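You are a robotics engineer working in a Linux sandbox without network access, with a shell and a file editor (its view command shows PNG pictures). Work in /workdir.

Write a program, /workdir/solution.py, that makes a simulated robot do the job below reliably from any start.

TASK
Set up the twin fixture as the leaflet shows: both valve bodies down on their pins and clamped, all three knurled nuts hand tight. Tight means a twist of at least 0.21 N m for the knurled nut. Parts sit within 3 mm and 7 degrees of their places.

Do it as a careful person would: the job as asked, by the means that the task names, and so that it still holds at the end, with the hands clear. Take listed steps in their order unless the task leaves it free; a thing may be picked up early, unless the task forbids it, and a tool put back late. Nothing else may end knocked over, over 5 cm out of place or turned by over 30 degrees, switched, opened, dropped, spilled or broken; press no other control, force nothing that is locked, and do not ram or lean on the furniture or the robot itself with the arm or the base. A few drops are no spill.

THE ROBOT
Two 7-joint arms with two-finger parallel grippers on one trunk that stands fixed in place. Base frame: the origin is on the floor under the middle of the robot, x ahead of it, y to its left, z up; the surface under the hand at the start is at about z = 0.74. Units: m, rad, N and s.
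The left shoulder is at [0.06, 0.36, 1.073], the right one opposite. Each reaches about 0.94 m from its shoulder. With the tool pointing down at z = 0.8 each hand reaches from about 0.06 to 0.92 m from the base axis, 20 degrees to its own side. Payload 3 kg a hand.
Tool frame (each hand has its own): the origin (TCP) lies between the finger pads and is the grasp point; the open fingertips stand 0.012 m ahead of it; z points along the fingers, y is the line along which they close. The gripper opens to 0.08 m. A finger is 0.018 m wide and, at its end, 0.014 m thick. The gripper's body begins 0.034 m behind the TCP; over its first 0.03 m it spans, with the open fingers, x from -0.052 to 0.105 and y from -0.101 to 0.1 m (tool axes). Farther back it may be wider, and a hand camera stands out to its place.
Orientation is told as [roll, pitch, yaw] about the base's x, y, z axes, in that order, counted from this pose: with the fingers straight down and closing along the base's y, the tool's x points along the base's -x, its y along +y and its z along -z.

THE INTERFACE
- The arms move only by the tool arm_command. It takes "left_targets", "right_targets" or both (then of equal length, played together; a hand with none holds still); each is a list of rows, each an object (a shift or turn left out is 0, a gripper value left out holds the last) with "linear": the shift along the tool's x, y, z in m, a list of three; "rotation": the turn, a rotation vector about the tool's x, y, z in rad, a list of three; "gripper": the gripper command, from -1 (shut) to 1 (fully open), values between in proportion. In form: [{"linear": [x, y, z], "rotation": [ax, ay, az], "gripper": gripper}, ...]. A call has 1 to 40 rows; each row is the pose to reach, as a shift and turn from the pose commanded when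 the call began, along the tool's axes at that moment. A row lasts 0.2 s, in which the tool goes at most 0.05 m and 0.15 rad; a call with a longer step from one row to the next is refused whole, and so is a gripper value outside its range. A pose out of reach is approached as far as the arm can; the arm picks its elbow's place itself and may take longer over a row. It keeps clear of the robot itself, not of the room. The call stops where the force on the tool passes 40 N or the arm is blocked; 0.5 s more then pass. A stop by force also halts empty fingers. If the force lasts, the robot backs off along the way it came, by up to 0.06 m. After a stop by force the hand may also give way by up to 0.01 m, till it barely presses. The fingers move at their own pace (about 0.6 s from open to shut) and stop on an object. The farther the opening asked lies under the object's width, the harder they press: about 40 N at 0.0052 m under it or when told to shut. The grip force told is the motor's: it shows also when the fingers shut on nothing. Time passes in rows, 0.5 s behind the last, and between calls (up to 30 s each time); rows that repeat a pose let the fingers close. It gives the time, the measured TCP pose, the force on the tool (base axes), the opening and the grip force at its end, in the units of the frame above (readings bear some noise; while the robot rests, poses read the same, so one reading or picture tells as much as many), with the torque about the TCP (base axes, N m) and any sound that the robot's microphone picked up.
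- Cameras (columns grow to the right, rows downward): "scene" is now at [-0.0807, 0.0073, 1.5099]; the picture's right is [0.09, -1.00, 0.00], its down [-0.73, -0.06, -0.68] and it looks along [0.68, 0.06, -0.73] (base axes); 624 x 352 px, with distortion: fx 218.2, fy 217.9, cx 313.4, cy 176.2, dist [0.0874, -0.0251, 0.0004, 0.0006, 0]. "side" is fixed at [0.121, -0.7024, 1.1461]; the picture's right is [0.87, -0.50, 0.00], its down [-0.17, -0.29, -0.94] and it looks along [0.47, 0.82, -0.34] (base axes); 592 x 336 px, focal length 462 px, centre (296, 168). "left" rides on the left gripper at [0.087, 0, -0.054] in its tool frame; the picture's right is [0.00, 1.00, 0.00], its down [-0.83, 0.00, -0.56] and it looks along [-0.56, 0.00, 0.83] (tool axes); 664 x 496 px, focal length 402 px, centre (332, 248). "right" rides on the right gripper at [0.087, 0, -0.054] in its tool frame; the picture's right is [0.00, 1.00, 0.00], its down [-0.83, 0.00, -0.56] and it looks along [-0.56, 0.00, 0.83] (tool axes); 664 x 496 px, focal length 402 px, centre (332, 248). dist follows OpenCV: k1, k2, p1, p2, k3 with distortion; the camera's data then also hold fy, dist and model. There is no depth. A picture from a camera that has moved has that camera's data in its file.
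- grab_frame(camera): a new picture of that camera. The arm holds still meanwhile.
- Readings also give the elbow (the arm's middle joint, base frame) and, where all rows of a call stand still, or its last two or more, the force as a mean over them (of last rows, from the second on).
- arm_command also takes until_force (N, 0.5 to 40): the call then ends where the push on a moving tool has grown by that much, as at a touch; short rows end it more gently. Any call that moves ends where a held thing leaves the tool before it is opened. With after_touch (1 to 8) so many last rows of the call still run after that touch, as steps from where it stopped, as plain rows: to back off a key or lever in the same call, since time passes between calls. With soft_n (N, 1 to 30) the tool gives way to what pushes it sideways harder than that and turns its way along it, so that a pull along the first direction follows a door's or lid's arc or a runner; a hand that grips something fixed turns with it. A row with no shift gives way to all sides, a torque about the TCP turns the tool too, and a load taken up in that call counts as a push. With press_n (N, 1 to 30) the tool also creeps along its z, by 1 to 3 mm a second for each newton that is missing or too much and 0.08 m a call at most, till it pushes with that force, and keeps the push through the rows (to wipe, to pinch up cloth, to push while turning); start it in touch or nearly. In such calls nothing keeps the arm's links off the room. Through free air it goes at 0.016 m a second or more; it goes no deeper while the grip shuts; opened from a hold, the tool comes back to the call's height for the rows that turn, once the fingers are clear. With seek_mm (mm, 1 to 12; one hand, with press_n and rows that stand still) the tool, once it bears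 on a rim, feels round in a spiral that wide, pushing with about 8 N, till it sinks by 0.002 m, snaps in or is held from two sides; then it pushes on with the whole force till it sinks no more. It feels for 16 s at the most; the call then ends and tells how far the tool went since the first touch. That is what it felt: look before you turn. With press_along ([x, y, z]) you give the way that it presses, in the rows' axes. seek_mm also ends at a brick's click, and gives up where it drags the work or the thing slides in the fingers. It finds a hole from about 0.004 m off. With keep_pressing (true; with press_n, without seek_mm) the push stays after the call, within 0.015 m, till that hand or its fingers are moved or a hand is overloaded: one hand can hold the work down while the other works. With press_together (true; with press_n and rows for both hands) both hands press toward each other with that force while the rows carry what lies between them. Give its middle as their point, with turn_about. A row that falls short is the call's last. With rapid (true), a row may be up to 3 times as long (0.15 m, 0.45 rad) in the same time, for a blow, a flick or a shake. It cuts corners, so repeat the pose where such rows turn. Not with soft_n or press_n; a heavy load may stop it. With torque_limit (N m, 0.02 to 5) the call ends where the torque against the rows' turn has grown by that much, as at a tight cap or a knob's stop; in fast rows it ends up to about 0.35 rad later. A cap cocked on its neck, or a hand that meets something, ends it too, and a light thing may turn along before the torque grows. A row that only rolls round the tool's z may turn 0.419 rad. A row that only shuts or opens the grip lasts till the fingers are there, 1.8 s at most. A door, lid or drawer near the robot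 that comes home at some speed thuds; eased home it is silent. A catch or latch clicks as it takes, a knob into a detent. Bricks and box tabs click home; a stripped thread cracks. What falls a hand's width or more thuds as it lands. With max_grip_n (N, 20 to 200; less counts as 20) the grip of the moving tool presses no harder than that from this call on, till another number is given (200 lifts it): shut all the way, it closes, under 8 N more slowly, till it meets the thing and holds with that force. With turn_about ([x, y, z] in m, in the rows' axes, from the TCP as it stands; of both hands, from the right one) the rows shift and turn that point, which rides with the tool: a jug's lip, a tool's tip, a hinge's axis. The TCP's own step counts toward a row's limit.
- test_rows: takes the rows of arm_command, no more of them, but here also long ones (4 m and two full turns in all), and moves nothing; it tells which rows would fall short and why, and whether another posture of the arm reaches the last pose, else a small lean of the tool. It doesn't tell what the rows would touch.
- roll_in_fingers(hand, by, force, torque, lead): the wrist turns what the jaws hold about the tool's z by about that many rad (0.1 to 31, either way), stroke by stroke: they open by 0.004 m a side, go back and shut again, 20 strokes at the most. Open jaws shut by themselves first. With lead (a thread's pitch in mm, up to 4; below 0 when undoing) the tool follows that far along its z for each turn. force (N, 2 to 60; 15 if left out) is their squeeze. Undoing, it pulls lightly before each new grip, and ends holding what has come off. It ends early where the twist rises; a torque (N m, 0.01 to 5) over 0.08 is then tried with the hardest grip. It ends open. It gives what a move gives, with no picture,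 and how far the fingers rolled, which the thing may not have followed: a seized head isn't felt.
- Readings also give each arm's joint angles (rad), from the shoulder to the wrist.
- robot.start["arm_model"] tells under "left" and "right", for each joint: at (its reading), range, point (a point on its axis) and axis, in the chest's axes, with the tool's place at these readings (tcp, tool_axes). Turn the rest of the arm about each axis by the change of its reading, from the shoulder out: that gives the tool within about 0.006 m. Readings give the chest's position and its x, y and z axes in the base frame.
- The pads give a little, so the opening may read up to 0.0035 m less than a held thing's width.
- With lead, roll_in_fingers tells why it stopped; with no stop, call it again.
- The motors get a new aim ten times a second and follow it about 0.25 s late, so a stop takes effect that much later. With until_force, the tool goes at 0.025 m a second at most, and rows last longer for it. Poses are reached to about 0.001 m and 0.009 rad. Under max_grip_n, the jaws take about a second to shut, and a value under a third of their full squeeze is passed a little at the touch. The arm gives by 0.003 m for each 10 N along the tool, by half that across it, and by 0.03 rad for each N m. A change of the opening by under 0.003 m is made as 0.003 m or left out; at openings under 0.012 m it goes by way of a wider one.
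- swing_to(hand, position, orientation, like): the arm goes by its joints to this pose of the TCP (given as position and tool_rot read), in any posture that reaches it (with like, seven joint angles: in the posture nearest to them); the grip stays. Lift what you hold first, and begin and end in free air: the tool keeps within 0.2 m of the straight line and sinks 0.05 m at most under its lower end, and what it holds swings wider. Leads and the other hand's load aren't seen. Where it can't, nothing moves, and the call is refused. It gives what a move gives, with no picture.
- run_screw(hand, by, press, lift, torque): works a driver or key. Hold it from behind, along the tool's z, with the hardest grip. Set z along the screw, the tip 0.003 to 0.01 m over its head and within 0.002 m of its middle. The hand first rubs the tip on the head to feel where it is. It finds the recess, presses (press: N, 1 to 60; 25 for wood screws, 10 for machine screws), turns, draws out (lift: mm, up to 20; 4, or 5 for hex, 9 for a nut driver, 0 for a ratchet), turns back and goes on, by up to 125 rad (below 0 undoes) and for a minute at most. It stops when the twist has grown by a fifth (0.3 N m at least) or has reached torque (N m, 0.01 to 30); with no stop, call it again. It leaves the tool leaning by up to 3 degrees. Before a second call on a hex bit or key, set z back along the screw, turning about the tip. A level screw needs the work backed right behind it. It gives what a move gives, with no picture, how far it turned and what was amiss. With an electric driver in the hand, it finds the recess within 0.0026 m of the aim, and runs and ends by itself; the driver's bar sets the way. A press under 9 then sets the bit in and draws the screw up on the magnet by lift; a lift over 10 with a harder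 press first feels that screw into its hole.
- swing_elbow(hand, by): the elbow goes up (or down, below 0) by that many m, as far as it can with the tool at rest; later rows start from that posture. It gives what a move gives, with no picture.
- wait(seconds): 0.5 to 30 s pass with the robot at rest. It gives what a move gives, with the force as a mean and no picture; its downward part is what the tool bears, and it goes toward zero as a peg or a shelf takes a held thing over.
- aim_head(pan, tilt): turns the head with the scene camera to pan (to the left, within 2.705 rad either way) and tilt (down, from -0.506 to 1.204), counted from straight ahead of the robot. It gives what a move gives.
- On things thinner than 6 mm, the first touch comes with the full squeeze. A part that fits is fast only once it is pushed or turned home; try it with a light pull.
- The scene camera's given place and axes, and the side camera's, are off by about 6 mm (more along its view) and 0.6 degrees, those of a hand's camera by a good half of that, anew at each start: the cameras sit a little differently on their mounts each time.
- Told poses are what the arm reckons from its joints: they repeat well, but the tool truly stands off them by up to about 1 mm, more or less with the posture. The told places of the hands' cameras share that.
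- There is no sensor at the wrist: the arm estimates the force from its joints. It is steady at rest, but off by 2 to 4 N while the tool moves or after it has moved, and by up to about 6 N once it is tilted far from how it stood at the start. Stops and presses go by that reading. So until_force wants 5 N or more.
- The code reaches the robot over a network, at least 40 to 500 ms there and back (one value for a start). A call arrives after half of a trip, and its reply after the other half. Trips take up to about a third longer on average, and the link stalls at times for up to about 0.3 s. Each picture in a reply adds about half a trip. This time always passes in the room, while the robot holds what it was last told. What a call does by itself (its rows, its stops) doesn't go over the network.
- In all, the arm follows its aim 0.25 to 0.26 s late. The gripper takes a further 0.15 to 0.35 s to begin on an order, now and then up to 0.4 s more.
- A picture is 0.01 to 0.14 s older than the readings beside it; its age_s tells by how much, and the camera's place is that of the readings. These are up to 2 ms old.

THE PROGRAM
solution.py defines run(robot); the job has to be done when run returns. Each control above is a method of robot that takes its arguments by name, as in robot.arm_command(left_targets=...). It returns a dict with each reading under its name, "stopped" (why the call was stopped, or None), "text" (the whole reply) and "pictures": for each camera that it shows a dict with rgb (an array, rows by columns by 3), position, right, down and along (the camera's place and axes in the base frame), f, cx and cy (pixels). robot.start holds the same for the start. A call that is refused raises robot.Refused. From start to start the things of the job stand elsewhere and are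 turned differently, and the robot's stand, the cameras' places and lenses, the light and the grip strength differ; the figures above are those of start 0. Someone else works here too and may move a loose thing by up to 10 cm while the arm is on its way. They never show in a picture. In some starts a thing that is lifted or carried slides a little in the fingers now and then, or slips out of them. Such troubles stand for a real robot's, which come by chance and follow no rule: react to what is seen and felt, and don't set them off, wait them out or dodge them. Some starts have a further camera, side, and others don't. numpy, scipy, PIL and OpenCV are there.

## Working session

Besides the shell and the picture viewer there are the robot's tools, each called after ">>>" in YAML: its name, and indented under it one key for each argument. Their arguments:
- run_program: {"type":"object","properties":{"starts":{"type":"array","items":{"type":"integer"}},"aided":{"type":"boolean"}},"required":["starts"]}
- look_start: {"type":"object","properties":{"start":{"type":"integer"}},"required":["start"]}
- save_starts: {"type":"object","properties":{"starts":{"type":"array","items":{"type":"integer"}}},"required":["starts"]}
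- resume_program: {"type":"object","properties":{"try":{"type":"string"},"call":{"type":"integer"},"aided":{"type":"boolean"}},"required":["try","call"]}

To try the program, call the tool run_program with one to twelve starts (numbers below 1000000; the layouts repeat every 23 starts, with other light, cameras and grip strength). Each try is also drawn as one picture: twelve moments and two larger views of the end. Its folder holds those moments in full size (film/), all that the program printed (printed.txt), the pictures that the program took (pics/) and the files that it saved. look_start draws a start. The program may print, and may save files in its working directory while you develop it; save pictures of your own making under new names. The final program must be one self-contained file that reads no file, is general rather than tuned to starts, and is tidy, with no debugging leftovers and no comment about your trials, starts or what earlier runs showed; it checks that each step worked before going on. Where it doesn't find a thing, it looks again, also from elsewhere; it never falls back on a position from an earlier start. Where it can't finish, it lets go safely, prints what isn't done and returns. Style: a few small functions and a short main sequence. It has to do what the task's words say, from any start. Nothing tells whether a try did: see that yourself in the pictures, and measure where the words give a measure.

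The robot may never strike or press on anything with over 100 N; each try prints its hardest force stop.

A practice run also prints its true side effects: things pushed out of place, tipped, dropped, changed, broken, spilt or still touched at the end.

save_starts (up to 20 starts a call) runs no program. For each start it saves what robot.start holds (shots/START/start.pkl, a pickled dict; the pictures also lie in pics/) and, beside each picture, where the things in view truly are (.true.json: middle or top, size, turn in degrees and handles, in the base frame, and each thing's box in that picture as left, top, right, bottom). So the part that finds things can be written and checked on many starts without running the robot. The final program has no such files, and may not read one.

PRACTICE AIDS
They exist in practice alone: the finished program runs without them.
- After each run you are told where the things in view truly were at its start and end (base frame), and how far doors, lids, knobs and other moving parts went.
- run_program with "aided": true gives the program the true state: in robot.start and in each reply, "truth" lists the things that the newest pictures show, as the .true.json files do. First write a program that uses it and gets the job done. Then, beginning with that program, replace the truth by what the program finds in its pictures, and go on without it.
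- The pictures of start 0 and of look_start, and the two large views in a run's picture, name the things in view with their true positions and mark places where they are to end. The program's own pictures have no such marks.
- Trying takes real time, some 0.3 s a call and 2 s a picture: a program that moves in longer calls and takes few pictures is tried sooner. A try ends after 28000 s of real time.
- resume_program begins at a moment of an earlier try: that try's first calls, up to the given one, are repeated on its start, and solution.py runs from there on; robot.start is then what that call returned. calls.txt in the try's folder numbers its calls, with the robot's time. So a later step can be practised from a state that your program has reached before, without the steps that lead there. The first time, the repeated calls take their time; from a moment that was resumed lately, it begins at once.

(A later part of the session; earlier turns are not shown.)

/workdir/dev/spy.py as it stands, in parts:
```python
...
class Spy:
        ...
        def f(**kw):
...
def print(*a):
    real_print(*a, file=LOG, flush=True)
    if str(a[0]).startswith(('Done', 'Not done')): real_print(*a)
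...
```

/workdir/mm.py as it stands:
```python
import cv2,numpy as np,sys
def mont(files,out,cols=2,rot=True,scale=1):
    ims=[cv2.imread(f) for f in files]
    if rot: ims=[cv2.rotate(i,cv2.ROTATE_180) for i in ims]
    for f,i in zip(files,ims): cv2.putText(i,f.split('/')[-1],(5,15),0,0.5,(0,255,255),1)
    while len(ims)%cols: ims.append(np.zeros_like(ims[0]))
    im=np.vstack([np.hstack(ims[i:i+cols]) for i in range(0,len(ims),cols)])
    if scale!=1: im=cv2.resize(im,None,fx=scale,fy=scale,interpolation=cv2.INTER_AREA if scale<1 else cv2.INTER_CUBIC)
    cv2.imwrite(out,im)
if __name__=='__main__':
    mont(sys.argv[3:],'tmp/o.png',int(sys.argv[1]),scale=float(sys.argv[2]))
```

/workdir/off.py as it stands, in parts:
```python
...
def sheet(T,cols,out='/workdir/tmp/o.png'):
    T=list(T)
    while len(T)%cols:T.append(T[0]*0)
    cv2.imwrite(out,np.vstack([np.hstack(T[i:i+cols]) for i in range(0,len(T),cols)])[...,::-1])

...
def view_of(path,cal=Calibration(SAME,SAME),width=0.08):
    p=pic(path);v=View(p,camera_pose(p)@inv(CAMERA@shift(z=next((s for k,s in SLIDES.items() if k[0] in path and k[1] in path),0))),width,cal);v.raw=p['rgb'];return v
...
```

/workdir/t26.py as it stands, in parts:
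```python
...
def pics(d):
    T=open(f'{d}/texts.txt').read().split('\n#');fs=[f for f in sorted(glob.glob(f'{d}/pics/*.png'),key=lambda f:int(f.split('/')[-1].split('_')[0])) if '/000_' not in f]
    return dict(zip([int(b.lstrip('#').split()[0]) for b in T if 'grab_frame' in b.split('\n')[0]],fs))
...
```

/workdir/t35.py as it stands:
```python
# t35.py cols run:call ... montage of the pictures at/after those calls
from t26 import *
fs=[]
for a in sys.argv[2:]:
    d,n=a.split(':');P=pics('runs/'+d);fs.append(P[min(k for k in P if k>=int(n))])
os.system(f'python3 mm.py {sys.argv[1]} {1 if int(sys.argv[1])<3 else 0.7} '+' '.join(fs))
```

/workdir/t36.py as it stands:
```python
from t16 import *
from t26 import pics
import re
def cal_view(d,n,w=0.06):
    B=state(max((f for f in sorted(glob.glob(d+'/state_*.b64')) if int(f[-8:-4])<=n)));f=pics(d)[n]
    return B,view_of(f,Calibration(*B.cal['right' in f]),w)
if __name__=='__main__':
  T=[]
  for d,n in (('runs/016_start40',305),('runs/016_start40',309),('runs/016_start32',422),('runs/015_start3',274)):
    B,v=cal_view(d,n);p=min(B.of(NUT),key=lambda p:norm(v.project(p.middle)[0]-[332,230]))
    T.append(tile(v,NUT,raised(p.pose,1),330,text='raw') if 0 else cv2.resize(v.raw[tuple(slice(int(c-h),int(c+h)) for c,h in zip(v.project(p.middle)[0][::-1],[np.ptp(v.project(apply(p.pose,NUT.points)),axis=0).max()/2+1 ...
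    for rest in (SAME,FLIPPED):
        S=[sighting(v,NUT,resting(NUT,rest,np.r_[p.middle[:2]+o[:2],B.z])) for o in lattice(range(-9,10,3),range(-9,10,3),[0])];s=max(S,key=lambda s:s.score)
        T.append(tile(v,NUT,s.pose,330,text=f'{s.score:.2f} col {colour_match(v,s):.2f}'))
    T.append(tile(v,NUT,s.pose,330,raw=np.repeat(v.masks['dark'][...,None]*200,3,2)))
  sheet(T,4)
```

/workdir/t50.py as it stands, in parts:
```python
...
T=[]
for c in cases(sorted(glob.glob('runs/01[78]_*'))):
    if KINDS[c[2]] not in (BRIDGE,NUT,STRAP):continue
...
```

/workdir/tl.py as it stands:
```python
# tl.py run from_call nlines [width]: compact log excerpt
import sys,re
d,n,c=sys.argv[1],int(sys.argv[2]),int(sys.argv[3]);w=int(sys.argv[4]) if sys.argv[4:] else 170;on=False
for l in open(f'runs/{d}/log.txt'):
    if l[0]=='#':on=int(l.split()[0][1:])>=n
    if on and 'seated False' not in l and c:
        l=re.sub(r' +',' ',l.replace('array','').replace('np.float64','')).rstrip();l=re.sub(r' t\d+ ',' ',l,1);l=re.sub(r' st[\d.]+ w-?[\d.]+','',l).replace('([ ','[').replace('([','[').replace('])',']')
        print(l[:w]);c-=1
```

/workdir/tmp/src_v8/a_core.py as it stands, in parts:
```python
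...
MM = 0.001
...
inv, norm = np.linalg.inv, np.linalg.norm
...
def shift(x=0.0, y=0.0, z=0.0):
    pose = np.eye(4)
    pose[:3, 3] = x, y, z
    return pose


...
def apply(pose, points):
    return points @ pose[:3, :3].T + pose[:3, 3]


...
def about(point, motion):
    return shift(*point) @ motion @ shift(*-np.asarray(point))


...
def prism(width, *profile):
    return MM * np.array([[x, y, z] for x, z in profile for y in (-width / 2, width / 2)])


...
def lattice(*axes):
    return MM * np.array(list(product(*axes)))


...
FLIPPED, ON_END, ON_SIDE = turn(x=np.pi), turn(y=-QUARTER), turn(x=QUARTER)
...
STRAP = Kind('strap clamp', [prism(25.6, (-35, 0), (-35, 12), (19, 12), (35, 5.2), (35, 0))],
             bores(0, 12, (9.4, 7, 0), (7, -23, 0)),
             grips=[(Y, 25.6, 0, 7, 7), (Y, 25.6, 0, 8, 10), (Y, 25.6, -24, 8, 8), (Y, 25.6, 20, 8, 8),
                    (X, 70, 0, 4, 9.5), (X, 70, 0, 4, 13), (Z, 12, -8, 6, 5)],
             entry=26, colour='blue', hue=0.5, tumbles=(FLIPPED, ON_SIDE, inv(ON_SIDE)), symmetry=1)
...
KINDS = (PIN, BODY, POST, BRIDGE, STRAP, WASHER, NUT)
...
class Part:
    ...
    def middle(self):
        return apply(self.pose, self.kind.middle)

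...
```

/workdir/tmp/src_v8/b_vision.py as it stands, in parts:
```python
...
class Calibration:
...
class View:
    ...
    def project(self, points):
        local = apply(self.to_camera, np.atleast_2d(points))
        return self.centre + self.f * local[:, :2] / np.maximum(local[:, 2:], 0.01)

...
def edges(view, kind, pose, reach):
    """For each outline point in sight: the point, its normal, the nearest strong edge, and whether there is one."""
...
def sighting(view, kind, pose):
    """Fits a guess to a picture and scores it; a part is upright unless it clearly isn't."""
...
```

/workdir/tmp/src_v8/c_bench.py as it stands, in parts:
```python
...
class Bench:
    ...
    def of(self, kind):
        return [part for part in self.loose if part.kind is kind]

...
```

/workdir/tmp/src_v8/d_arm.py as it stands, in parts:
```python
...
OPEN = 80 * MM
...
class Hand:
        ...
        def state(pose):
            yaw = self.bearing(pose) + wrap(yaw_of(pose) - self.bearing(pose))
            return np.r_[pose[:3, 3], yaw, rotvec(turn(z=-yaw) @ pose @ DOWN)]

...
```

```bash
cd /workdir && cat src/c_bench.py src/e_plan.py
```

```text
# ---------------------------------------------------------------- the bench

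CELL, CORNER, CELLS = 2 * MM, np.array([0.1, -0.9]), (540, 940)
RACK, PEG, STEM = 18 * MM, 20.5 * MM, 12 * MM       # the heights of the pins' rack, the washers' pegs and a pin's foot
LEVELS = np.array([0, 12 * MM, RACK, PEG])          # of the tops that a part can lie on, above the bench
TILTS = [SAME] + [spin @ turn(x=lean) @ spin.T for lean in (0.25, 0.5, 1.0) for spin in spins(8)]
WORK_AREA = apply(shift(x=0.055), block(600, 1320, -20, -20))
LEAFLET_PATCH = lattice((0, 36), (-212, 212), [0]), lattice((-12, 36), (-232, 232), [0]), range(-30, 31)
BOARD_PATCH = block(50, 184, 0, 0), block(74, 208, 0, 0), range(-90, 90, 2)
Maps = namedtuple('Maps', 'tight roomy wide brink')     # things' heights with three margins; the bench's edge zone


def cells(points):
    index = np.clip(np.round((points[..., :2] - CORNER) / CELL).astype(int), 0, np.array(CELLS) - 1)
    return index[..., 0], index[..., 1]


def relief(solids):
    """A map of the solids' heights."""
    heights = np.zeros(CELLS, np.float32)
    for solid in sorted(solids, key=lambda solid: solid[:, 2].max()):
        paint(heights, ((solid[:, :2] - CORNER) / CELL)[:, ::-1], solid[:, 2].max())
    return heights


def chart(views, z):
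    """A map of where something else than the bare bench shows, from 0 to 1."""
    grid = np.c_[CORNER + CELL * np.indices(CELLS).reshape(2, -1).T, np.full(np.prod(CELLS), z)]
    seen, bare = np.zeros((2, *CELLS), np.float32)
    for view in views:
        pixels = view.project(grid).astype(np.float32).reshape(*CELLS, 2)
        seen += cv2.remap(view.free, pixels, None, cv2.INTER_NEAREST)
        bare += cv2.remap(view.masks['bench'], pixels, None, cv2.INTER_NEAREST)
    return np.clip(1.5 - 3 * bare / np.maximum(seen, 1), 0, 1)


class Bench:
    """What stands where: the fixture, the leaflet, the parts, and the heights of all else."""

    def __init__(self, fixture, views, placed):
        self.fixture, self.z = fixture, fixture[2, 3] - 20 * MM
        self.area = relief([apply(fixture, WORK_AREA)]) > 0
        self.loose, self.placed = [], placed
        plate = relief(Part(PLATE, fixture).solids[:1])
        covered, covered_higher = (chart(views, self.z + up * MM) * (plate == 0) for up in (0, 9))
        leaflets = self.find_shape(covered, *LEAFLET_PATCH)
        if not leaflets:
            raise Failed('the leaflet is not in sight')
        boards = self.find_shape(covered_higher, *BOARD_PATCH)
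        self.leaflet = [apply(pose, solid) for pose in leaflets for solid in LEAFLET]
        known = np.maximum(plate, relief(self.leaflet + [apply(pose, solid) for pose in boards for solid in BOARD]))
        unknown = np.uint8((covered > 0.5) & (known == 0))
        rack = cv2.dilate(cv2.erode(unknown, disc(39)), disc(33))
        self.ground = np.maximum(known, self.z + RACK * np.float32(rack))
        self.unexplained = unknown & (cv2.dilate(np.maximum(known, relief(self.solids())), disc(9)) == 0)
        self.notice(views)
        pegs = [Part(WASHER, pose @ shift(0, y * MM, PEG), 0.3) for pose in boards for y in PEGS]
        if self.lacks(WASHER):
            self.loose += [peg for peg in pegs if not any(peg.matches(part, 15 * MM) for part in self.loose)]

    def find_shape(self, covered, shape, surround, yaws):
        """The pose of the patch that is most like a shape with bare bench round it, if there is one."""
        reach = int(norm(surround, axis=1).max() / CELL) + 1
        best = (0.0, None)
        for yaw in np.radians(yaws):
            inner, outer = np.zeros((2, 2 * reach + 1, 2 * reach + 1), np.float32)
            for mask, corners in ((inner, shape), (outer, surround)):
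                paint(mask, apply(turn(z=yaw), corners)[:, 1::-1] / CELL + reach)
            rim = outer * (1 - inner)
            likeness = cv2.filter2D(covered, -1, inner / inner.sum() - rim / rim.sum()) * self.area
            point = CORNER + CELL * np.array(np.unravel_index(likeness.argmax(), CELLS))
            best = max(best, (likeness.max(), shift(*point, self.z) @ turn(z=yaw)), key=lambda entry: entry[0])
        return [best[1]] if best[0] > 0.45 else []

    def solids(self, without=None):
        return [solid for part in [Part(PLATE, self.fixture)] + self.loose + self.placed if part is not without for solid in part.solids]

    def heights(self, without=None):
        clutter = cv2.dilate(cv2.morphologyEx(self.unexplained, cv2.MORPH_OPEN, disc(11)), disc(3))
        heights = np.maximum.reduce([self.ground, clutter * np.float32(self.z + RACK), relief(self.solids(without))])
        brink = cv2.dilate(np.uint8(~self.area), np.ones((71, 71)))
        return Maps(*(cv2.dilate(heights, margin) for margin in (disc(3), disc(7), np.ones((41, 41)))), brink)

    def bears(self, points):
        """Whether a part can lie at these points."""
        return self.area[cells(points)] & (abs(self.ground[cells(points)] - points[..., 2]) < 1.5 * MM)

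    def lacks(self, kind):
        return sum(part.kind is kind for part in self.loose + self.placed) < sum(step[0] is kind for step in STEPS)

    def of(self, kind):
        return [part for part in self.loose if part.kind is kind]

    def on_fixture(self, part):
        return (abs(apply(inv(self.fixture), part.middle)) < PLATE.points.max(0) + 25 * MM).all()

    def add(self, part):
        self.loose.append(part)
        self.unexplained &= cv2.dilate(relief(part.solids), disc(9)) == 0

    def forget(self, *parts):
        self.loose = [part for part in self.loose if not any(part.matches(other, 15 * MM, QUARTER) for other in parts)]

    def sightings(self, view, expected=()):
        """The loose parts that one picture may show."""
        ground = view.free & (1 - view.cover(self.leaflet + [solid for part in self.placed for solid in part.solids]))
        marks = spots(view, (0.5, 0.65, 0.8))
        marks = marks[map_coordinates(ground, marks.T[::-1], order=0) > 0]
        tried = [sighting(view, kind, pose) for kind, z in product(KINDS, self.z + LEVELS)
                 for pose in guesses(view, kind, marks, ground, z, self.bears)]
        sunk = [Part(kind, pose) for kind in (PIN, POST) for pose in
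                guesses(view, kind, marks, ground, self.z + RACK - STEM, lambda foot: self.bears(foot + [0, 0, STEM])) if pose[2, 2] > 0.9]
        tried += [sighting(view, part.kind, part.pose) for part in (*sunk, *expected)]
        return [part for part in tried if part.score > 0.45]

    def notice(self, views):
        """Adds the loose parts in these pictures that aren't known yet."""
        for part in vote(views, [self.sightings(view) for view in views]):
            new = all(other.distance(part) > 15 * MM for other in self.of(part.kind))
            if new and (part.score > 0.65 or self.lacks(part.kind)):
                self.add(part)

    def notice_stray(self, views, kind):
        """Adds a lost part that these pictures show in any attitude; it may lean on something or lie on other parts."""
        known, tops = self.loose + self.placed, np.maximum(self.ground, relief(self.solids())).clip(self.z)
        stands = np.uint8(self.ground > np.maximum(relief(Part(PLATE, self.fixture).solids), self.z + MM))
        ceiling = np.where(self.area & (cv2.dilate(stands, disc(11)) == 0), cv2.dilate(tops, disc(31)) + 8 * MM, 0)

        def fitted(pose, slack):
            part = Part(kind, *fit(views, kind, pose, slack, reaches=(7, 4, 2)))
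            sunk = part.middle[2] - max(self.ground[cells(part.middle)], self.z) < np.ptp(kind.points, axis=0).min() / 2 - 3 * MM
            fits_in = not sunk and all(part.distance(other) > 12 * MM for other in known)
            return Part(kind, part.pose, fits_in * part.score * np.mean([colour_match(view, part) for view in views]))

        def best(parts, count):
            return sorted(parts, key=lambda part: -part.score)[:count]

        rough = []
        for view in views:
            ground = view.free & (1 - view.cover([solid for part in known if part.kind.colour == kind.colour for solid in part.solids]))
            marks = rings(view) if kind is WASHER else spots(view, (0.5, 0.65, 0.8))
            rough += [Part(kind, pose) for z in self.z + MM * np.arange(0, 70, 5)
                      for pose in guesses(view, kind, marks, ground, z, lambda foot: foot[..., 2] < ceiling[cells(foot)])]
        drops = [tops[cells(part.foot)] - part.foot[2] for part in rough]
        level = [fitted(raised(part.pose, drop), ON_BENCH) for part, drop in zip(rough, drops) if abs(drop) < 3 * MM]
        level = [fitted(part.pose @ way, ON_BENCH) for part, way in product(best(level, 3), kind.ways_up)]
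        leaning = [fitted(part.pose, ANYHOW) for part in rough]
        for count, ways in ((6, [SAME]), (2, kind.ways_up)):
            leaning = [fitted(about(part.middle, tilt) @ part.pose @ way, ANYHOW)
                       for part, tilt, way in product(best(leaning, count), TILTS, ways)]
        for part in best(level + [Part(kind, part.pose, 0.8 * part.score) for part in leaning], 1):
            if part.score > 0.43:
                self.add(part)


# ---------------------------------------------------------------- planning

JAW = np.float32([[-10.2, -34], [10.2, -34], [10.2, 13.2], [-10.2, 13.2]])      # mm: a finger, with a margin
PAD = np.float32([[-8, -5], [8, -5], [8, 10], [-8, 10]])                        # mm: the part of it that bears
EASY = 4                    # the cost of a move that needs no second thought
PLAY = 12 * MM              # how much wider than a part the fingers open round it


@dataclass(eq=False)
class Move:
    """A part's way from one place to another in one grip."""
    cost: float
    hand: Hand
    part: Part
    goal: Part
    held: np.ndarray        # the part's pose in the tool's frame
    width: float
    take: np.ndarray        # the tool's poses at both ends
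    give: np.ndarray
    rough: bool = False     # the part may turn as the fingers shut


def overlaps(points, patch):
    """Whether the points' hull meets a patch, as seen along the line on which the fingers close."""
    return cv2.intersectConvexConvex(hull(points[:, ::2] / MM), patch)[0] > 0


@cache
def holds(kind):
    """The ways to hold a part: the tool's poses on it, the widths between the pads, and costs."""
    found = []
    for (rank, (axis, width, x, z, depth)), turned, pitch in product(enumerate(kind.grips), spins(2 if kind.symmetry else 1), range(-180, 180, 5)):
        tool = shift(x * MM, 0, z * MM) @ axis @ turned @ turn(y=np.radians(pitch)) @ DOWN @ shift(z=-depth * MM)
        solids = [apply(inv(tool), solid) for solid in kind.solids]
        points, wider = np.vstack(solids), [solid for solid in solids if abs(solid[:, 1]).max() > (width / 2 + 0.3) * MM]
        bears = all(overlaps(points[side * points[:, 1] > (width / 2 - 0.6) * MM], PAD) for side in (-1, 1))
        if bears and points[:, 2].min() > -30 * MM and not any(overlaps(solid, JAW) for solid in wider):
            found.append((tool, width * MM, 0.4 * rank))
    return [np.array(column) for column in zip(*found)]


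@cache
def variants(kind, fineness=24):
    """The turns that leave a part as it is."""
    turns = spins(kind.symmetry or fineness)
    return np.vstack([turns, turns @ about(kind.middle, turn(y=np.pi))]) if kind.reversible else turns


def crowding(hand, poses, widths, maps):
    """How near the hand comes to other things at these grips; infinite where it meets them."""
    openings = np.minimum(widths + PLAY, OPEN)
    (fingers, rest), (roomy, _) = (hand.room(poses, openings, heights, maps) for heights in (maps.tight, maps.roomy))
    cost = 3 * np.exp(-rest.clip(0) / (8 * MM)) + np.exp(-fingers.clip(0) / MM) + 0.7 * (roomy < 0)
    return np.where((fingers > 0.4 * MM) & (rest > 2 * MM), cost, np.inf)


def blinded(poses, part, maps):
    """Whether something stands between the camera and the part's foot as the hand nears these grips."""
    eyes = lattice([87], (-18, 18), [-74]) @ poses[:, :3, :3].swapaxes(1, 2) + poses[:, None, :3, 3]
    line = np.linspace(part.foot, eyes, 21)[4:]
    return (line[..., 2] < maps.tight[cells(line)]).any((0, 2))


def grips(hand, part, maps):
    """For each way to hold a part where it is, the best pose of the tool and its cost."""
    tools, widths, costs = holds(part.kind)
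    poses = part.pose @ variants(part.kind) @ tools[:, None]
    cost = hand.strain(poses) + costs[:, None]
    able = np.isfinite(cost)
    cost[able] += crowding(hand, poses[able], widths[able.nonzero()[0]], maps) + 1.2 * blinded(poses[able], part, maps)
    best = np.arange(len(tools)), cost.argmin(1)
    return poses[best], cost[best]


def stopovers(bench, maps, part, seat):
    """Free spots on the bench and on the fixture's rim where a part can be set down on its way."""
    def free(points, margin):
        level = (abs(maps.tight - points[0, 2]) < 2 * MM) & bench.area
        return points[cv2.distanceTransform(level.astype(np.uint8), cv2.DIST_L2, 3)[cells(points)] * CELL > margin]

    size = norm(part.kind.points[:, :2], axis=1).max()
    spots = free(apply(bench.fixture, lattice(range(-200, 121, 40), range(-480, 481, 40), [-20])), size + 35 * MM)
    spots = spots[np.argsort(norm(spots - seat.middle, axis=1) + 0.5 * norm(spots - part.middle, axis=1))][:32:2]
    rim = np.vstack([lattice((-44, 44), (-120, -50, 50, 120), [0]), lattice((-20, 20), (-150, 150), [0])])
    return [*spots, *free(apply(bench.fixture, rim), min(size, 10 * MM))]


def link(hands, start, goal, options, level):
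    """The best move between two places; level asks for a grip along the part's axis."""
    tools, widths, _ = holds(start.kind)
    moves = []
    for hand in hands:
        (takes, first), (gives, second) = options(hand, start), options(hand, goal)
        cost = np.where(level & (tools[:, 2, 2] > -0.999), np.inf, first + second)
        best = cost.argmin()
        moves.append(Move(cost[best], hand, start, goal, inv(tools[best]), widths[best], takes[best], gives[best]))
    return min(moves, key=lambda move: move.cost)


def plan(bench, hands, part, seat, detour):
    """The best move of a part to its seat or, as a detour, to a stopover that turns it upright or brings it within reach."""
    kind, maps = part.kind, bench.heights(without=part)
    options = cache(lambda hand, place: grips(hand, place, maps))
    if not detour:
        return link(hands, part, seat, options, kind is NUT)

    def by_way_of(stop):
        move = link(hands, part, stop, options, False)
        move.cost += np.inf if gaps(stop.pose, kind.cloud, maps.roomy) < -MM else 50 * (stop.middle[2] - bench.z)
        choice = sum(np.isfinite(options(hand, stop)[1]).mean() for hand in hands)
        move.cost += 1 + min(link(hands, stop, seat, options, kind is NUT).cost, 100 - 50 * choice + 50 * stop.distance(seat))
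        return move

    spots = stopovers(bench, maps, part, seat)
    for rest in sorted((SAME, *kind.tumbles), key=lambda rest: -round(rest[2, 2])):
        turns = spins(1 if kind.symmetry == 0 and abs(rest[2, 2]) > 0.9 else 8)
        move = min((by_way_of(Part(kind, resting(kind, spin @ rest, spot))) for spot in spots for spin in turns), key=lambda move: move.cost)
        if np.isfinite(move.cost):
            break
    return move


def pull_clear(bench, hand, part):
    """The best move that pinches a hemmed-in part any way that fits and takes it to open bench."""
    maps, points = bench.heights(without=part), np.vstack(part.solids)
    low, reach = part.foot + [0, 0, max(MM, np.ptp(points[:, 2]) - 37 * MM)], max(6 * MM, 0.35 * np.ptp(part.kind.points[:, 0]))
    offs, pitches = np.array(list(product(np.linspace(-reach, reach, 9), np.linspace(-0.6, 0.6, 9)))).T
    takes = np.array([shift(*low) @ spin @ shift(off - 9 * MM * np.sin(pitch), 0, 9 * MM * abs(np.sin(pitch))) @ turn(y=pitch) @ DOWN
                      for spin in spins(36) for off, pitch in zip(offs, pitches)]) @ shift(z=-12 * MM)
    widths = 2 * abs((points - low) @ takes[:, :3, 1].T).max(0)
    cost = 40 + hand.strain(takes) + 3 * blinded(takes, part, maps) + 250 * np.tile(abs(offs), 36) + 60 * widths
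    cost += sum(crowding(hand, takes, share * widths, maps) for share in (0, 0.5, 1)) + np.where(widths < OPEN - 6 * MM, 0, np.inf)
    moves = []
    for spot in stopovers(bench, maps, part, part)[:16]:
        way = shift(*spot - part.foot)
        total = cost + hand.strain(way @ takes) + crowding(hand, way @ takes, widths, maps) + 20 * norm(spot - part.foot)
        best, goal = total.argmin(), Part(part.kind, way @ part.pose)
        moves.append(Move(total[best], hand, part, goal, inv(takes[best]) @ part.pose, widths[best], takes[best], way @ takes[best], True))
    return min(moves, key=lambda move: move.cost)


def cheapest(moves):
    return min((move for move in moves if move and np.isfinite(move.cost)), key=lambda move: move.cost, default=None)


def rough_move(bench, hands, parts):
    return cheapest(pull_clear(bench, hand, part) for hand, part in product(hands, parts))


def next_move(bench, hands, parts, seat):
    """The first easy move among these parts, else the best one, else one that clears a neighbour away."""
    moves = []
    for detour, part in product((False, True), parts):
        moves.append(plan(bench, hands, part, seat, detour))
        if moves[-1].cost < EASY + 3 * detour:
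            return cheapest(moves)
    hemmed_in = [part for part in parts if bench.heights(without=part).wide[cells(part.foot)] > part.foot[2] + 5 * MM]
    moves.append(rough_move(bench, hands, hemmed_in))
    neighbours = [(other.distance(part), other) for part, other in product(parts, bench.loose) if other is not part]
    for distance, other in sorted(neighbours, key=lambda entry: entry[0]):
        if distance < 0.1 and not cheapest(moves):
            moves.append(plan(bench, hands, other, other, True))
    return cheapest(moves)
```

```bash
cd /workdir && cat off.py | head -40; sed -n 1,30p t42.py
```

```text
import pickle,glob,time,json,sys,os
for f in sorted(glob.glob('/workdir/src/[a-e]_*.py')): exec(compile(open(f).read(),f,'exec'))
np.set_printoptions(suppress=True,linewidth=170,precision=2)
def truth(s):
    T={}
    for c in ('scene','left','right','side'):
        for t in json.load(open(f'/workdir/shots/{s%23}/pics/000_{c}.true.json'))['things']:T[tuple(t['centre'])]=t
    return list(T.values())
def load(s):
    cache=f'/workdir/tmp/cal2_{s}.pkl'
    L=pickle.load(open(sorted(glob.glob(f'/workdir/runs/*_start{s}/log.pkl'))[0],'rb'))
    V=[View(p,camera_pose(p)@inv(CAMERA),0.08,Calibration(SAME,SAME)) for n,t,o,p in L]
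    for v,(n,t,o,p) in zip(V,L):v.arm=n;v.tag=t;v.raw=p['rgb']
    if not os.path.exists(cache):
        plate=max((find_plate(v,0.76) for v in V[:8]),key=lambda e:e[1])[0]
        pickle.dump({n:solve_mount([v for v in V if v.arm==n],plate) for n in('left','right')},open(cache,'wb'))
    cal=pickle.load(open(cache,'rb'))
    for n in('left','right'):
        c=Calibration(cal[n][0],cal['left'][1]@inv(cal[n][1]));W=[v for v in V if v.arm==n]
        for v in W:v.correct(c)
        c.bench_colour=bench_colour(W,cal['left'][1])
        for v in W:v.correct(c)
    return V,cal
def tile(view,kind,pose,size=220,raw=None,text=''):
    pts,_=outline(view,kind,pose);u=view.project(pts);a=view.project(apply(pose,kind.points));c=(a.max(0)+a.min(0))/2;h=np.ptp(a,axis=0).max()/2+10;k=size/(2*h)
    M=np.array([[-k,0,size/2+k*c[0]],[0,-k,size/2+k*c[1]]]);im=cv2.warpAffine(np.ascontiguousarray(view.raw if raw is None else raw),M,(size,size),flags=cv2.INTER_CUBIC)
    hid=hidden(view,pts,pad_boxes(view.width))
    for q,h in zip(u@M[:,:2].T+M[:,2],hid):cv2.circle(im,tuple(q.round().astype(int)),1,(255,255,0) if h else (255,0,255),-1)
    cv2.putText(im,text,(3,14),0,0.45,(255,255,0),1)
    return im
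def sheet(T,cols,out='/workdir/tmp/o.png'):
    T=list(T)
    while len(T)%cols:T.append(T[0]*0)
    cv2.imwrite(out,np.vstack([np.hstack(T[i:i+cols]) for i in range(0,len(T),cols)])[...,::-1])

def pic(path):
    d=json.load(open(path[:-4]+'.json'));d['rgb']=cv2.imread(path)[...,::-1].copy();return d
def view_of(path,cal=Calibration(SAME,SAME),width=0.08):
    p=pic(path);v=View(p,camera_pose(p)@inv(CAMERA@shift(z=next((s for k,s in SLIDES.items() if k[0] in path and k[1] in path),0))),width,cal);v.raw=p['rgb'];return v
SLIDES={('start110/','left'):4.4*MM,('start24/','left'):1.4*MM}
# drop cases: (dir, kind, bench, 3 views, truth of the dropped part)
from t36 import *
def cases(dirs):
    C=[]
    for d in dirs:
        P=pics(d);TR=dict(eval(l) for l in open(d+'/truths.txt')) if os.path.exists(d+'/truths.txt') else {}
        for l in open(d+'/log.txt'):
            m=re.match(r'#(\d+) t(\d+) ([a-z ]+?) (ROUGH )?(STOPOVER )?(left|right) c.*? \((.*?)\)',l)
            if m:cur=m
            if 'DROPPED' in l:
                n=int(l.split()[0][1:]);ks=[k for k in sorted(P) if k>n][:3];kind=next(k for k in KINDS if k.name==cur[3])
                C.append((d,n,KINDS.index(kind),[P[k] for k in ks],np.array(eval(cur[7])),[t for k in ks for t in TR.get(k,[]) if kind.name in t['name']]))
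    return C
def setup(c):
    d,n,k,fs,at,T=c;kind=KINDS[k];B=state(max(f for f in sorted(glob.glob(d+'/state_*.b64')) if int(f[-8:-4])<=n))
    B.loose.remove(min(B.of(kind),key=lambda p:norm(p.middle[:2]-at[:2])))
    V=[view_of(f,Calibration(*B.cal['right' in f])) for f in fs]
    T=[t for t in T if all(norm(np.array(t['centre'])-p.middle)>8*MM for p in B.loose+B.placed if p.kind is kind)]
    return kind,B,V,(T[0] if T else None)
if __name__=='__main__':
    T=[]
    for c in cases(sorted(glob.glob('runs/017_*'))):
        kind,B,V,t=setup(c)
        if t is None:print(c[0][9:],c[1],kind.name,'no truth');continue
        p=(inv(B.fixture)@shift(*t['centre']))[:3,3]*1e3;print(c[0][9:],c[1],kind.name,p.round(),'tilt',t.get('tilt'))
        if p[2]>-5 or t.get('tilt') not in (0,90,180):
            v=V[1];u=v.project(np.array(t['centre']))[0];M=np.array([[-1.5,0,110+1.5*u[0]],[0,-1.5,110+1.5*u[1]]]);im=cv2.warpAffine(v.raw,M,(220,220),flags=cv2.INTER_CUBIC)
            cv2.putText(im,f'{c[0][14:]}:{c[1]}',(3,14),0,0.5,(255,0,255),1);T.append(im)
    sheet(T,6)
```

```bash
cd /workdir && cat > t60.py <<'EOF'
# upright vs flipped strap scores in all locate pictures, model variants
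from t42 import *
def located(dirs,name):
    for d in dirs:
        P=pics(d);cur=None
        for l in open(d+'/log.txt'):
            m=re.match(r'#(\d+) t(\d+) ([a-z ]+?) (ROUGH )?(STOPOVER )?(left|right) c.*? w(\d+) \((.*?)\)',l)
            if m:cur=m;n0=int(m[1])
            if cur and n0 is not None and name in cur[3] and ('located' in l or 'UNSEEN' in l or 'other way' in l):
                n=min(k for k in P if k>n0);n0=None
                tilt=int(float(re.findall(r'([\d.]+)\)\]',l)[-1])) if ' true [(' in l else (0 if d[5:8]>='019' else None)
                if tilt is None:continue
                B=state(max(f for f in sorted(glob.glob(d+'/state_*.b64')) if int(f[-8:-4])<=n));kind=next(k for k in KINDS if k.name==cur[3])
                if not B.of(kind):continue
                p=min(B.of(kind),key=lambda p:norm(p.middle[:2]-np.array(eval(cur[8]))[:2]))
                yield d,n,tilt,B,p,view_of(P[n],Calibration(*B.cal['right' in P[n]]),min(OPEN,(int(cur[7])+30)*MM))
def best(v,kind,pose):
    return max((sighting(v,kind,shift(*o)@pose) for o in lattice(range(-6,7,3),range(-6,7,3),[0])),key=lambda p:p.score)
if __name__=='__main__':
  L=[c for c in located(sorted(glob.glob('runs/01[6789]_*')+glob.glob('runs/022_*')),'strap') if c[2] in (0,180) and abs(c[4].pose[2,2])>0.9]
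  base=list(STRAP.marks)
  top=(prism(25.6,(-35,12),(19,12)),1);bottom=(prism(25.6,(-35,0),(35,0)),-1);nose=(prism(25.6,(19,12),(35,5.2)),1)
  R=[]
  for name,marks in (('base',base),('top',base+[top,bottom]),('nose',base+[nose,bottom]),('top+nose',base+[top,nose,bottom])):
    STRAP.marks=marks;r=[]
    for d,n,tilt,B,p,v in L:
        up=p.pose if p.pose[2,2]>0 else p.pose@about(p.kind.middle,FLIPPED)
        a,b=best(v,p.kind,up),best(v,p.kind,up@about(p.kind.middle,FLIPPED));r.append((tilt,a.score,b.score))
    r=np.array(r);R.append(r);u=r[r[:,0]==0];f=r[r[:,0]>0]
    print(name,len(u),'upright: score',np.percentile(u[:,1],[0,10,50]),'margin',np.sort(u[:,1]-u[:,2])[:8],np.median(u[:,1]-u[:,2]),'| flipped margins',f[:,2]-f[:,1])
  for i in np.argsort(np.where(R[0][:,0]==0,R[0][:,1]-R[0][:,2],9))[:6]:print(L[i][0],L[i][1],[r[i,1:] for r in R])
EOF
time python3 t60.py
```

```text
Still running in the background as job /tmp/bash_jobs.1000/79dcf63f4968 (pid 10359).
```

```bash
cat /tmp/bash_jobs.1000/79dcf63f4968/stdout /tmp/bash_jobs.1000/79dcf63f4968/stderr
```

```text
base 157 upright: score [0.61 0.78 0.88] margin [-0.02  0.01  0.01  0.03  0.03  0.03  0.03  0.04] 0.17102803738317762 | flipped margins [0.03 0.04 0.12]
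top 157 upright: score [0.5  0.77 0.87] margin [0.01 0.02 0.02 0.03 0.04 0.05 0.06 0.07] 0.19153005464480866 | flipped margins [ 0.05 -0.01  0.01]
nose 157 upright: score [0.61 0.73 0.84] margin [-0.05 -0.02 -0.    0.    0.02  0.03  0.03  0.04] 0.1660318897481201 | flipped margins [0.25 0.15 0.27]
top+nose 157 upright: score [0.61 0.73 0.85] margin [-0.05 -0.04 -0.04 -0.04 -0.02  0.    0.04  0.04] 0.1727941914544785 | flipped margins [0.17 0.11 0.17]
runs/022_start115 167 [array([0.82, 0.84]), array([0.79, 0.77]), array([0.72, 0.77]), array([0.73, 0.77])]
runs/019_start110 1320 [array([0.82, 0.81]), array([0.84, 0.7 ]), array([0.88, 0.7 ]), array([0.87, 0.7 ])]
runs/022_start110 191 [array([0.86, 0.85]), array([0.9 , 0.79]), array([0.89, 0.79]), array([0.9 , 0.79])]
runs/016_start33 204 [array([0.81, 0.78]), array([0.76, 0.74]), array([0.73, 0.74]), array([0.71, 0.74])]
runs/022_start107 196 [array([0.88, 0.85]), array([0.87, 0.8 ]), array([0.88, 0.8 ]), array([0.86, 0.8 ])]
runs/019_start104 155 [array([0.88, 0.85]), array([0.88, 0.79]), array([0.87, 0.79]), array([0.85, 0.79])]

real	11m13.932s
user	11m10.368s
sys	0m2.406s
```

```bash
cd /workdir && cat > t61.py <<'EOF'
from t60 import *
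L=[c for c in located(['runs/022_start115','runs/022_start110','runs/022_start107']+sorted(glob.glob('runs/01[78]_*')),'strap') if c[2] in (0,180) and abs(c[4].pose[2,2])>0.9]
L=[c for c in L if (c[0][5:],c[1]) in (('022_start115',167),('022_start110',191),('022_start107',196)) or c[2]==180]
base=list(STRAP.marks);bottom=(prism(25.6,(-35,0),(35,0)),-1);nose=(prism(25.6,(19,12),(35,5.2)),1)
STRAP.marks=base+[nose,bottom];T=[]
def tile2(v,kind,pose,text,size=330):
    pts,n,q,ok=edges(v,kind,pose,2);u=v.project(pts);a=v.project(apply(pose,kind.points));c=(a.max(0)+a.min(0))/2;h=np.ptp(a,axis=0).max()/2+10;k=size/(2*h)
    M=np.array([[-k,0,size/2+k*c[0]],[0,-k,size/2+k*c[1]]]);im=cv2.warpAffine(v.raw,M,(size,size),flags=cv2.INTER_CUBIC);im=(255*(im/255)**0.7).astype(np.uint8)
    good=ok&(abs(((u-q)*n).sum(1))<0.8)
    for p,g in zip(u@M[:,:2].T+M[:,2],good):cv2.circle(im,tuple(p.round().astype(int)),1,(0,255,0) if g else (255,0,0),-1)
    cv2.putText(im,text,(3,14),0,0.45,(255,255,0),1);return im
for d,n,tilt,B,p,v in L:
    up=p.pose if p.pose[2,2]>0 else p.pose@about(p.kind.middle,FLIPPED)
    for pose in (up,up@about(p.kind.middle,FLIPPED)):
        a=best(v,p.kind,pose);T.append(tile2(v,p.kind,a.pose,f'{d[5:]}:{n} t{tilt} {a.score:.2f}'))
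sheet(T,4)
EOF
time python3 t61.py
```

```text
real	0m10.314s
user	0m9.506s
sys	0m0.627s
```

View /workdir/tmp/o.png

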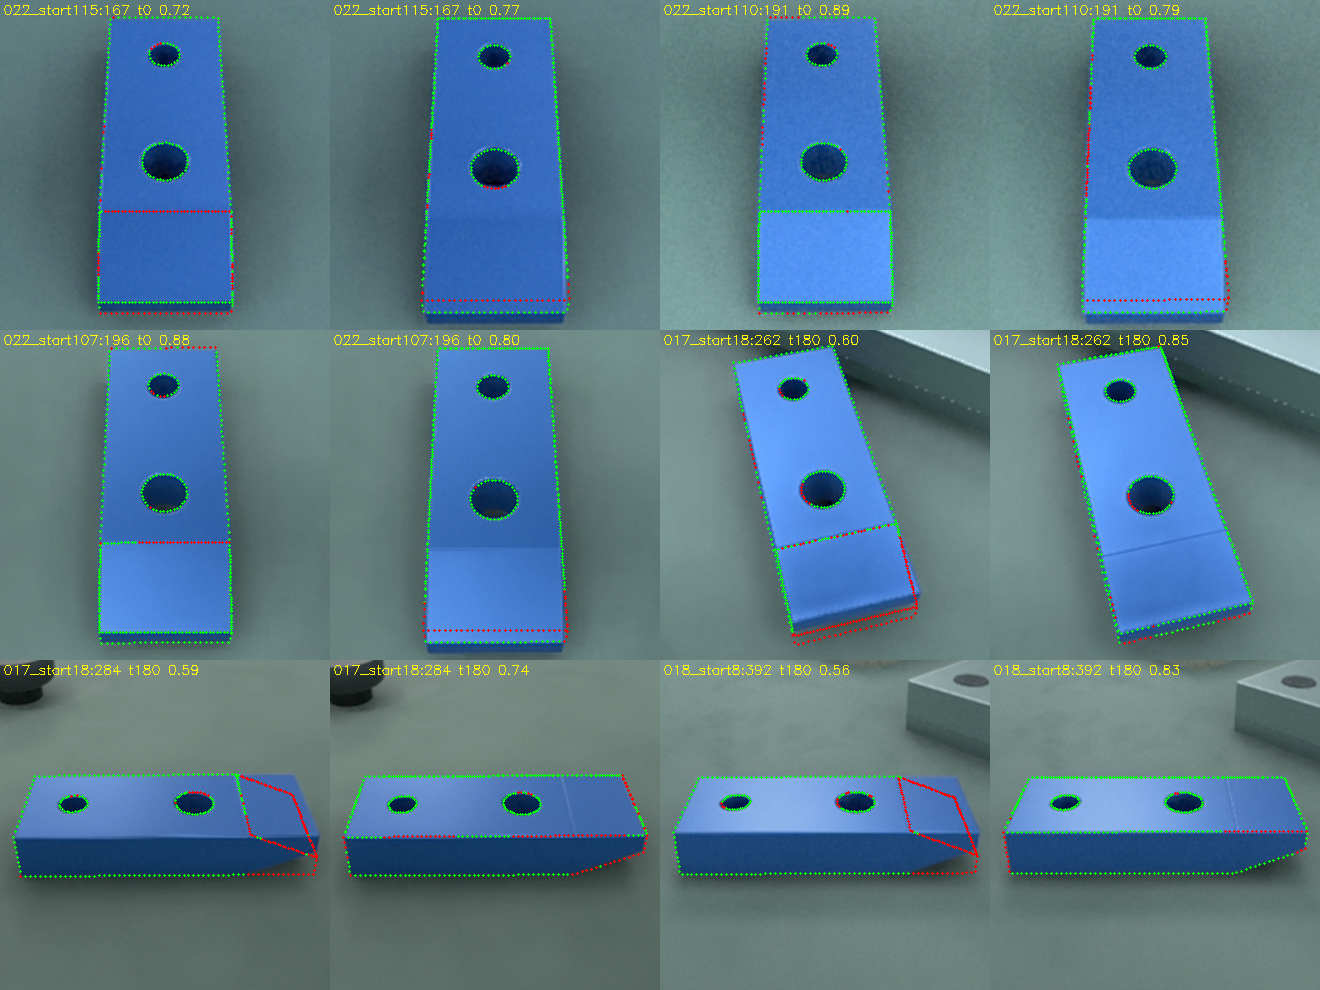

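```bash
cd /workdir && python3 tl.py 022_start121 70 26 230; echo; python3 tl.py 022_start112 208 10 230; echo; python3 tl.py 022_start118 35 16 230
```

```text
#70 in hand [-0. -0.2 -0.4] [ 0.1 -1.1 0. ] sc 0.59 w 6.8
#71 feel True [0.7 1.1 0.9] F [2.6, 3.0, -0.9]
#74 seated True [ 0.7 -0.4 -0. ] 0.81
#76 locating pin STOPOVER right c16.6 w18 (0.540,-0.018,0.016) y1 p-25 -> (0.590,-0.045,0.044) y135 p65
locating pin: it is not where it was seen
#86 stray [([-173.4, -14.8, -11.1], 0.89, 90)]
#86 search -> False [([466.3, -15.5, 748.6], 0.89, 0)] TRUE []
#88 locating pin ROUGH STOPOVER left c44.7 w32 (0.466,-0.016,0.013) y-60 p-0 -> (0.520,-0.001,0.013) y-60 p-0
#90 located [0.7 0.5 0. ] 0.2deg sc 0.87 loose 14
#95 feel True [-0. 0.2 0.2] F [-0.2, 0.7, 1.0]
#99 locating pin STOPOVER right c15.6 w18 (0.511,-0.001,0.016) y-0 p-30 -> (0.590,-0.045,0.045) y135 p60
locating pin: it is not where it was seen
#109 stray [([-119.8, -1.1, -11.1], 0.77, 90)]
#109 search -> False [([519.8, -1.7, 748.6], 0.77, 0)] TRUE []
#111 locating pin STOPOVER left c15.5 w18 (0.516,0.005,0.016) y-60 p-30 -> (0.589,-0.054,0.045) y-150 p60
#113 located [0.6 0.2 0. ] 0.5deg sc 0.67 loose 14
#119 in hand [-0.7 -0.4 -0.1] [ 0. -0. -0.] sc 1.00 w 16.7
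#120 feel False [ 0.4 0.3 -0.1] F [0.4, 2.8, 7.1]
#123 locating pin left c0.5 w8 (0.596,-0.051,0.057) y-75 p-0 -> (0.640,0.072,0.045) y-60 p-0
#125 located [ 0.2 -0.6 0. ] 0.0deg sc 0.92 loose 14
#130 in hand [ 0. -0. -0.] [0. 0.1 0. ] sc 0.80 w 6.8
#131 feel False [ 0.3 0.2 -0.5] F [-0.7, 2.1, 3.7]
#134 seated True [-0.1 0. -0.1] 0.77
#135 valve body left c1.8 w50 (0.750,0.032,0.018) y-3 p-0 -> (0.640,-0.051,0.048) y-90 p-0
#137 located [0.2 1. 0. ] 0.0deg sc 0.99 loose 13
#142 in hand [ 0.1 0.3 -0.6] [0. 0.3 0.2] sc 0.90 w 49.8

#209 stray [[44.5, 180.5, -1.2], 0.8, 48)]
#209 search -> False [([683.7, 180.2, 758.9], 0.8, 1)] TRUE []
#210 washer left c6.8 w23 (0.684,0.180,0.027) y-96 p3 -> (0.639,0.109,0.075) y-90 p-45
#212 UNSEEN [0. 0. 0.] 0.0deg sc 0.80 loose 4
washer: the grip missed
#223 stray [[2.1, -26.7, 20.1], 0.51, 11)]
#223 search -> False [([641.2, -26.9, 780.2], 0.51, 1)] TRUE []
#229 stray []
#235 stray [[4.2, -121.6, 31.5], 0.61, 6)]
#235 search -> False [[643.1, -121.8, 791.5], 0.61, 1)] TRUE []

#35 survey [589.8 199.4 760.3 0. 0. -0. ] [[3.4, 3.1, -6.7, 0.2, -0. , 0. ], [1.2, -0.7, -1.5, -0.3, 0.3, -0.1]] [-0.1 -0.7 -0.5 0. 0. -0.1] leaflet 20 [('loca', 4), ('valv', 2), ('heel', 2), ('brid', 1), ('stra', 2), ('wash', 3),
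#36 locating pin ROUGH STOPOVER left c46.4 w18 (0.510,0.283,0.013) y0 p-0 -> (0.510,0.399,0.013) y0 p-0
#38 located [-0.4 0.8 0. ] 0.0deg sc 0.70 loose 17
#43 feel False [ 0.8 0.1 -0.5] F [0.2, 0.9, 6.9]
#46 locating pin left c0.6 w8 (0.432,0.291,0.037) y-15 p-0 -> (0.590,0.127,0.045) y-75 p-0
locating pin: it is not where it was seen
#56 stray [([-157.7, 201.9, -3. ], 0.94, 0), ([181.9, 295.3, -3. ], 0.82, 0), ([-80. , 200. , -11.1], 1.0, 90), ([-209. , 164.5, -11.1], 0.8, 90)]
#56 search -> False [([432.2, 401.4, 757.3], 0.94, 1), ([771.8, 494.6, 757.3], 0.82, 1), ([509.9, 399.4, 749.3], 1.0, 0), ([380.9, 363.9, 749.3], 0.8, 0)] TRUE []
#57 locating pin left c0.6 w8 (0.432,0.401,0.037) y-15 p-0 -> (0.590,0.127,0.045) y-75 p-0
#59 located [-0.1 0.9 0. ] 0.0deg sc 0.92 loose 17
#64 in hand [-0.2 0.7 -0.1] [-0. -0.2 0. ] sc 0.64 w 7.0
#65 feel True [0.3 0.5 0.2] F [-0.1, 2.4, -0.2]
#68 seated True [ 0.1 -0.3 -0. ] 0.9
#69 locating pin left c2.1 w8 (0.772,0.495,0.037) y-90 p-0 -> (0.590,0.171,0.045) y-75 p-0
#71 located [-1.3 -0.1 0. ] 0.0deg sc 0.88 loose 16
#76 in hand [ 0.1 -0. -1. ] [-0.1 -0.2 0. ] sc 0.67 w 7.0/workdir/tl.py:7: DeprecationWarning: 'count' is passed as positional argument
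  l=re.sub(r' +',' ',l.replace('array','').replace('np.float64','')).rstrip();l=re.sub(r' t\d+ ',' ',l,1);l=re.sub(r' st[\d.]+ w-?[\d.]+','',l).replace('([ ','[').replace('([','[').replace('])',']')
/workdir/tl.py:7: DeprecationWarning: 'count' is passed as positional argument
  l=re.sub(r' +',' ',l.replace('array','').replace('np.float64','')).rstrip();l=re.sub(r' t\d+ ',' ',l,1);l=re.sub(r' st[\d.]+ w-?[\d.]+','',l).replace('([ ','[').replace('([','[').replace('])',']')
/workdir/tl.py:7: DeprecationWarning: 'count' is passed as positional argument
  l=re.sub(r' +',' ',l.replace('array','').replace('np.float64','')).rstrip();l=re.sub(r' t\d+ ',' ',l,1);l=re.sub(r' st[\d.]+ w-?[\d.]+','',l).replace('([ ','[').replace('([','[').replace('])',']')
```

```bash
cd /workdir && python3 tl.py 022_start112 196 34 200 2>/dev/null; python3 t35.py 3 022_start118:38 022_start118:43 022_start118:48 022_start121:78 022_start121:101 022_start121:113
```

```text
#196 seated True [ 0. -0.4 0. ] 0.66
#203 stray [([353.9, 398.3, -14.7], 0.58, 52)]
#203 search -> False [([993.3, 397.8, 745.3], 0.58, 1)] TRUE []
#209 stray [[44.5, 180.5, -1.2], 0.8, 48)]
#209 search -> False [([683.7, 180.2, 758.9], 0.8, 1)] TRUE []
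#210 washer left c6.8 w23 (0.684,0.180,0.027) y-96 p3 -> (0.639,0.109,0.075) y-90 p-45
#212 UNSEEN [0. 0. 0.] 0.0deg sc 0.80 loose 4
washer: the grip missed
#223 stray [[2.1, -26.7, 20.1], 0.51, 11)]
#223 search -> False [([641.2, -26.9, 780.2], 0.51, 1)] TRUE []
#229 stray []
#235 stray [[4.2, -121.6, 31.5], 0.61, 6)]
#235 search -> False [[643.1, -121.8, 791.5], 0.61, 1)] TRUE []
#241 stray [[-16.2, -282.3, 27.4], 0.46, 69)]
#241 search -> False [[622.7, -282.5, 787.4], 0.46, 0), [816.6, -245.7, 762.8], 0.79, 1)] TRUE []
#243 washer right c1.2 w23 (0.816,-0.246,0.031) y-0 p-5 -> (0.639,0.103,0.078) y90 p-5
#245 located [-1. -1.3 0. ] 0.0deg sc 0.78 loose 5
#250 in hand [ 0. -0.2 0. ] [ 0.2 -0.7 -0. ] sc 0.85 w 21.5
#251 feel False [ 0. -1.2 -2.9] F [-0.9, -0.1, 0.8]
#254 seated True [0.3 0.1 0. ] 0.82
#255 knurled nut right c0.0 w30 (0.503,-0.390,0.018) y46 p-0 -> (0.639,-0.104,0.093) y75 p-0
#257 located [-0.6 -0.3 0. ] 0.0deg sc 0.70 loose 4
#262 in hand [-0. -0.4 -0.4] [ 0.1 0.2 -0. ] sc 0.80 w 29.3
#263 feel False [-0.2 -1.1 -1. ] F [-0.6, -1.1, 4.9]
#264 roll [ 639.6 -103.5 827.1] 18.85 7 None
#265 roll [ 639.7 -103.1 823.7] 15.708 6 None
#266 roll [ 639.1 -103.1 823. ] 1.536 3 the twist at the wrist rose to the torque asked for
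#269 seated True [-0.6 0.1 -0.3] 0.72
#270 knurled nut right c0.0 w30 (0.468,-0.136,0.018) y76 p-0 -> (0.639,-0.000,0.093) y75 p-0
#272 located [-0.3 -0.1 0. ] 0.0deg sc 0.75 loose 3
#277 in hand [ 0. -0. 0.1] [ 0.1 0. -0. ] sc 0.81 w 29.3
#278 feel False [-0.5 -0.6 -1.3] F [-1.4, -0.8, 4.0]
#279 roll [639.4 0.3 828.6] 18.675 7 None
#280 roll [639.7 1.2 825.1] 15.708 6 None
```

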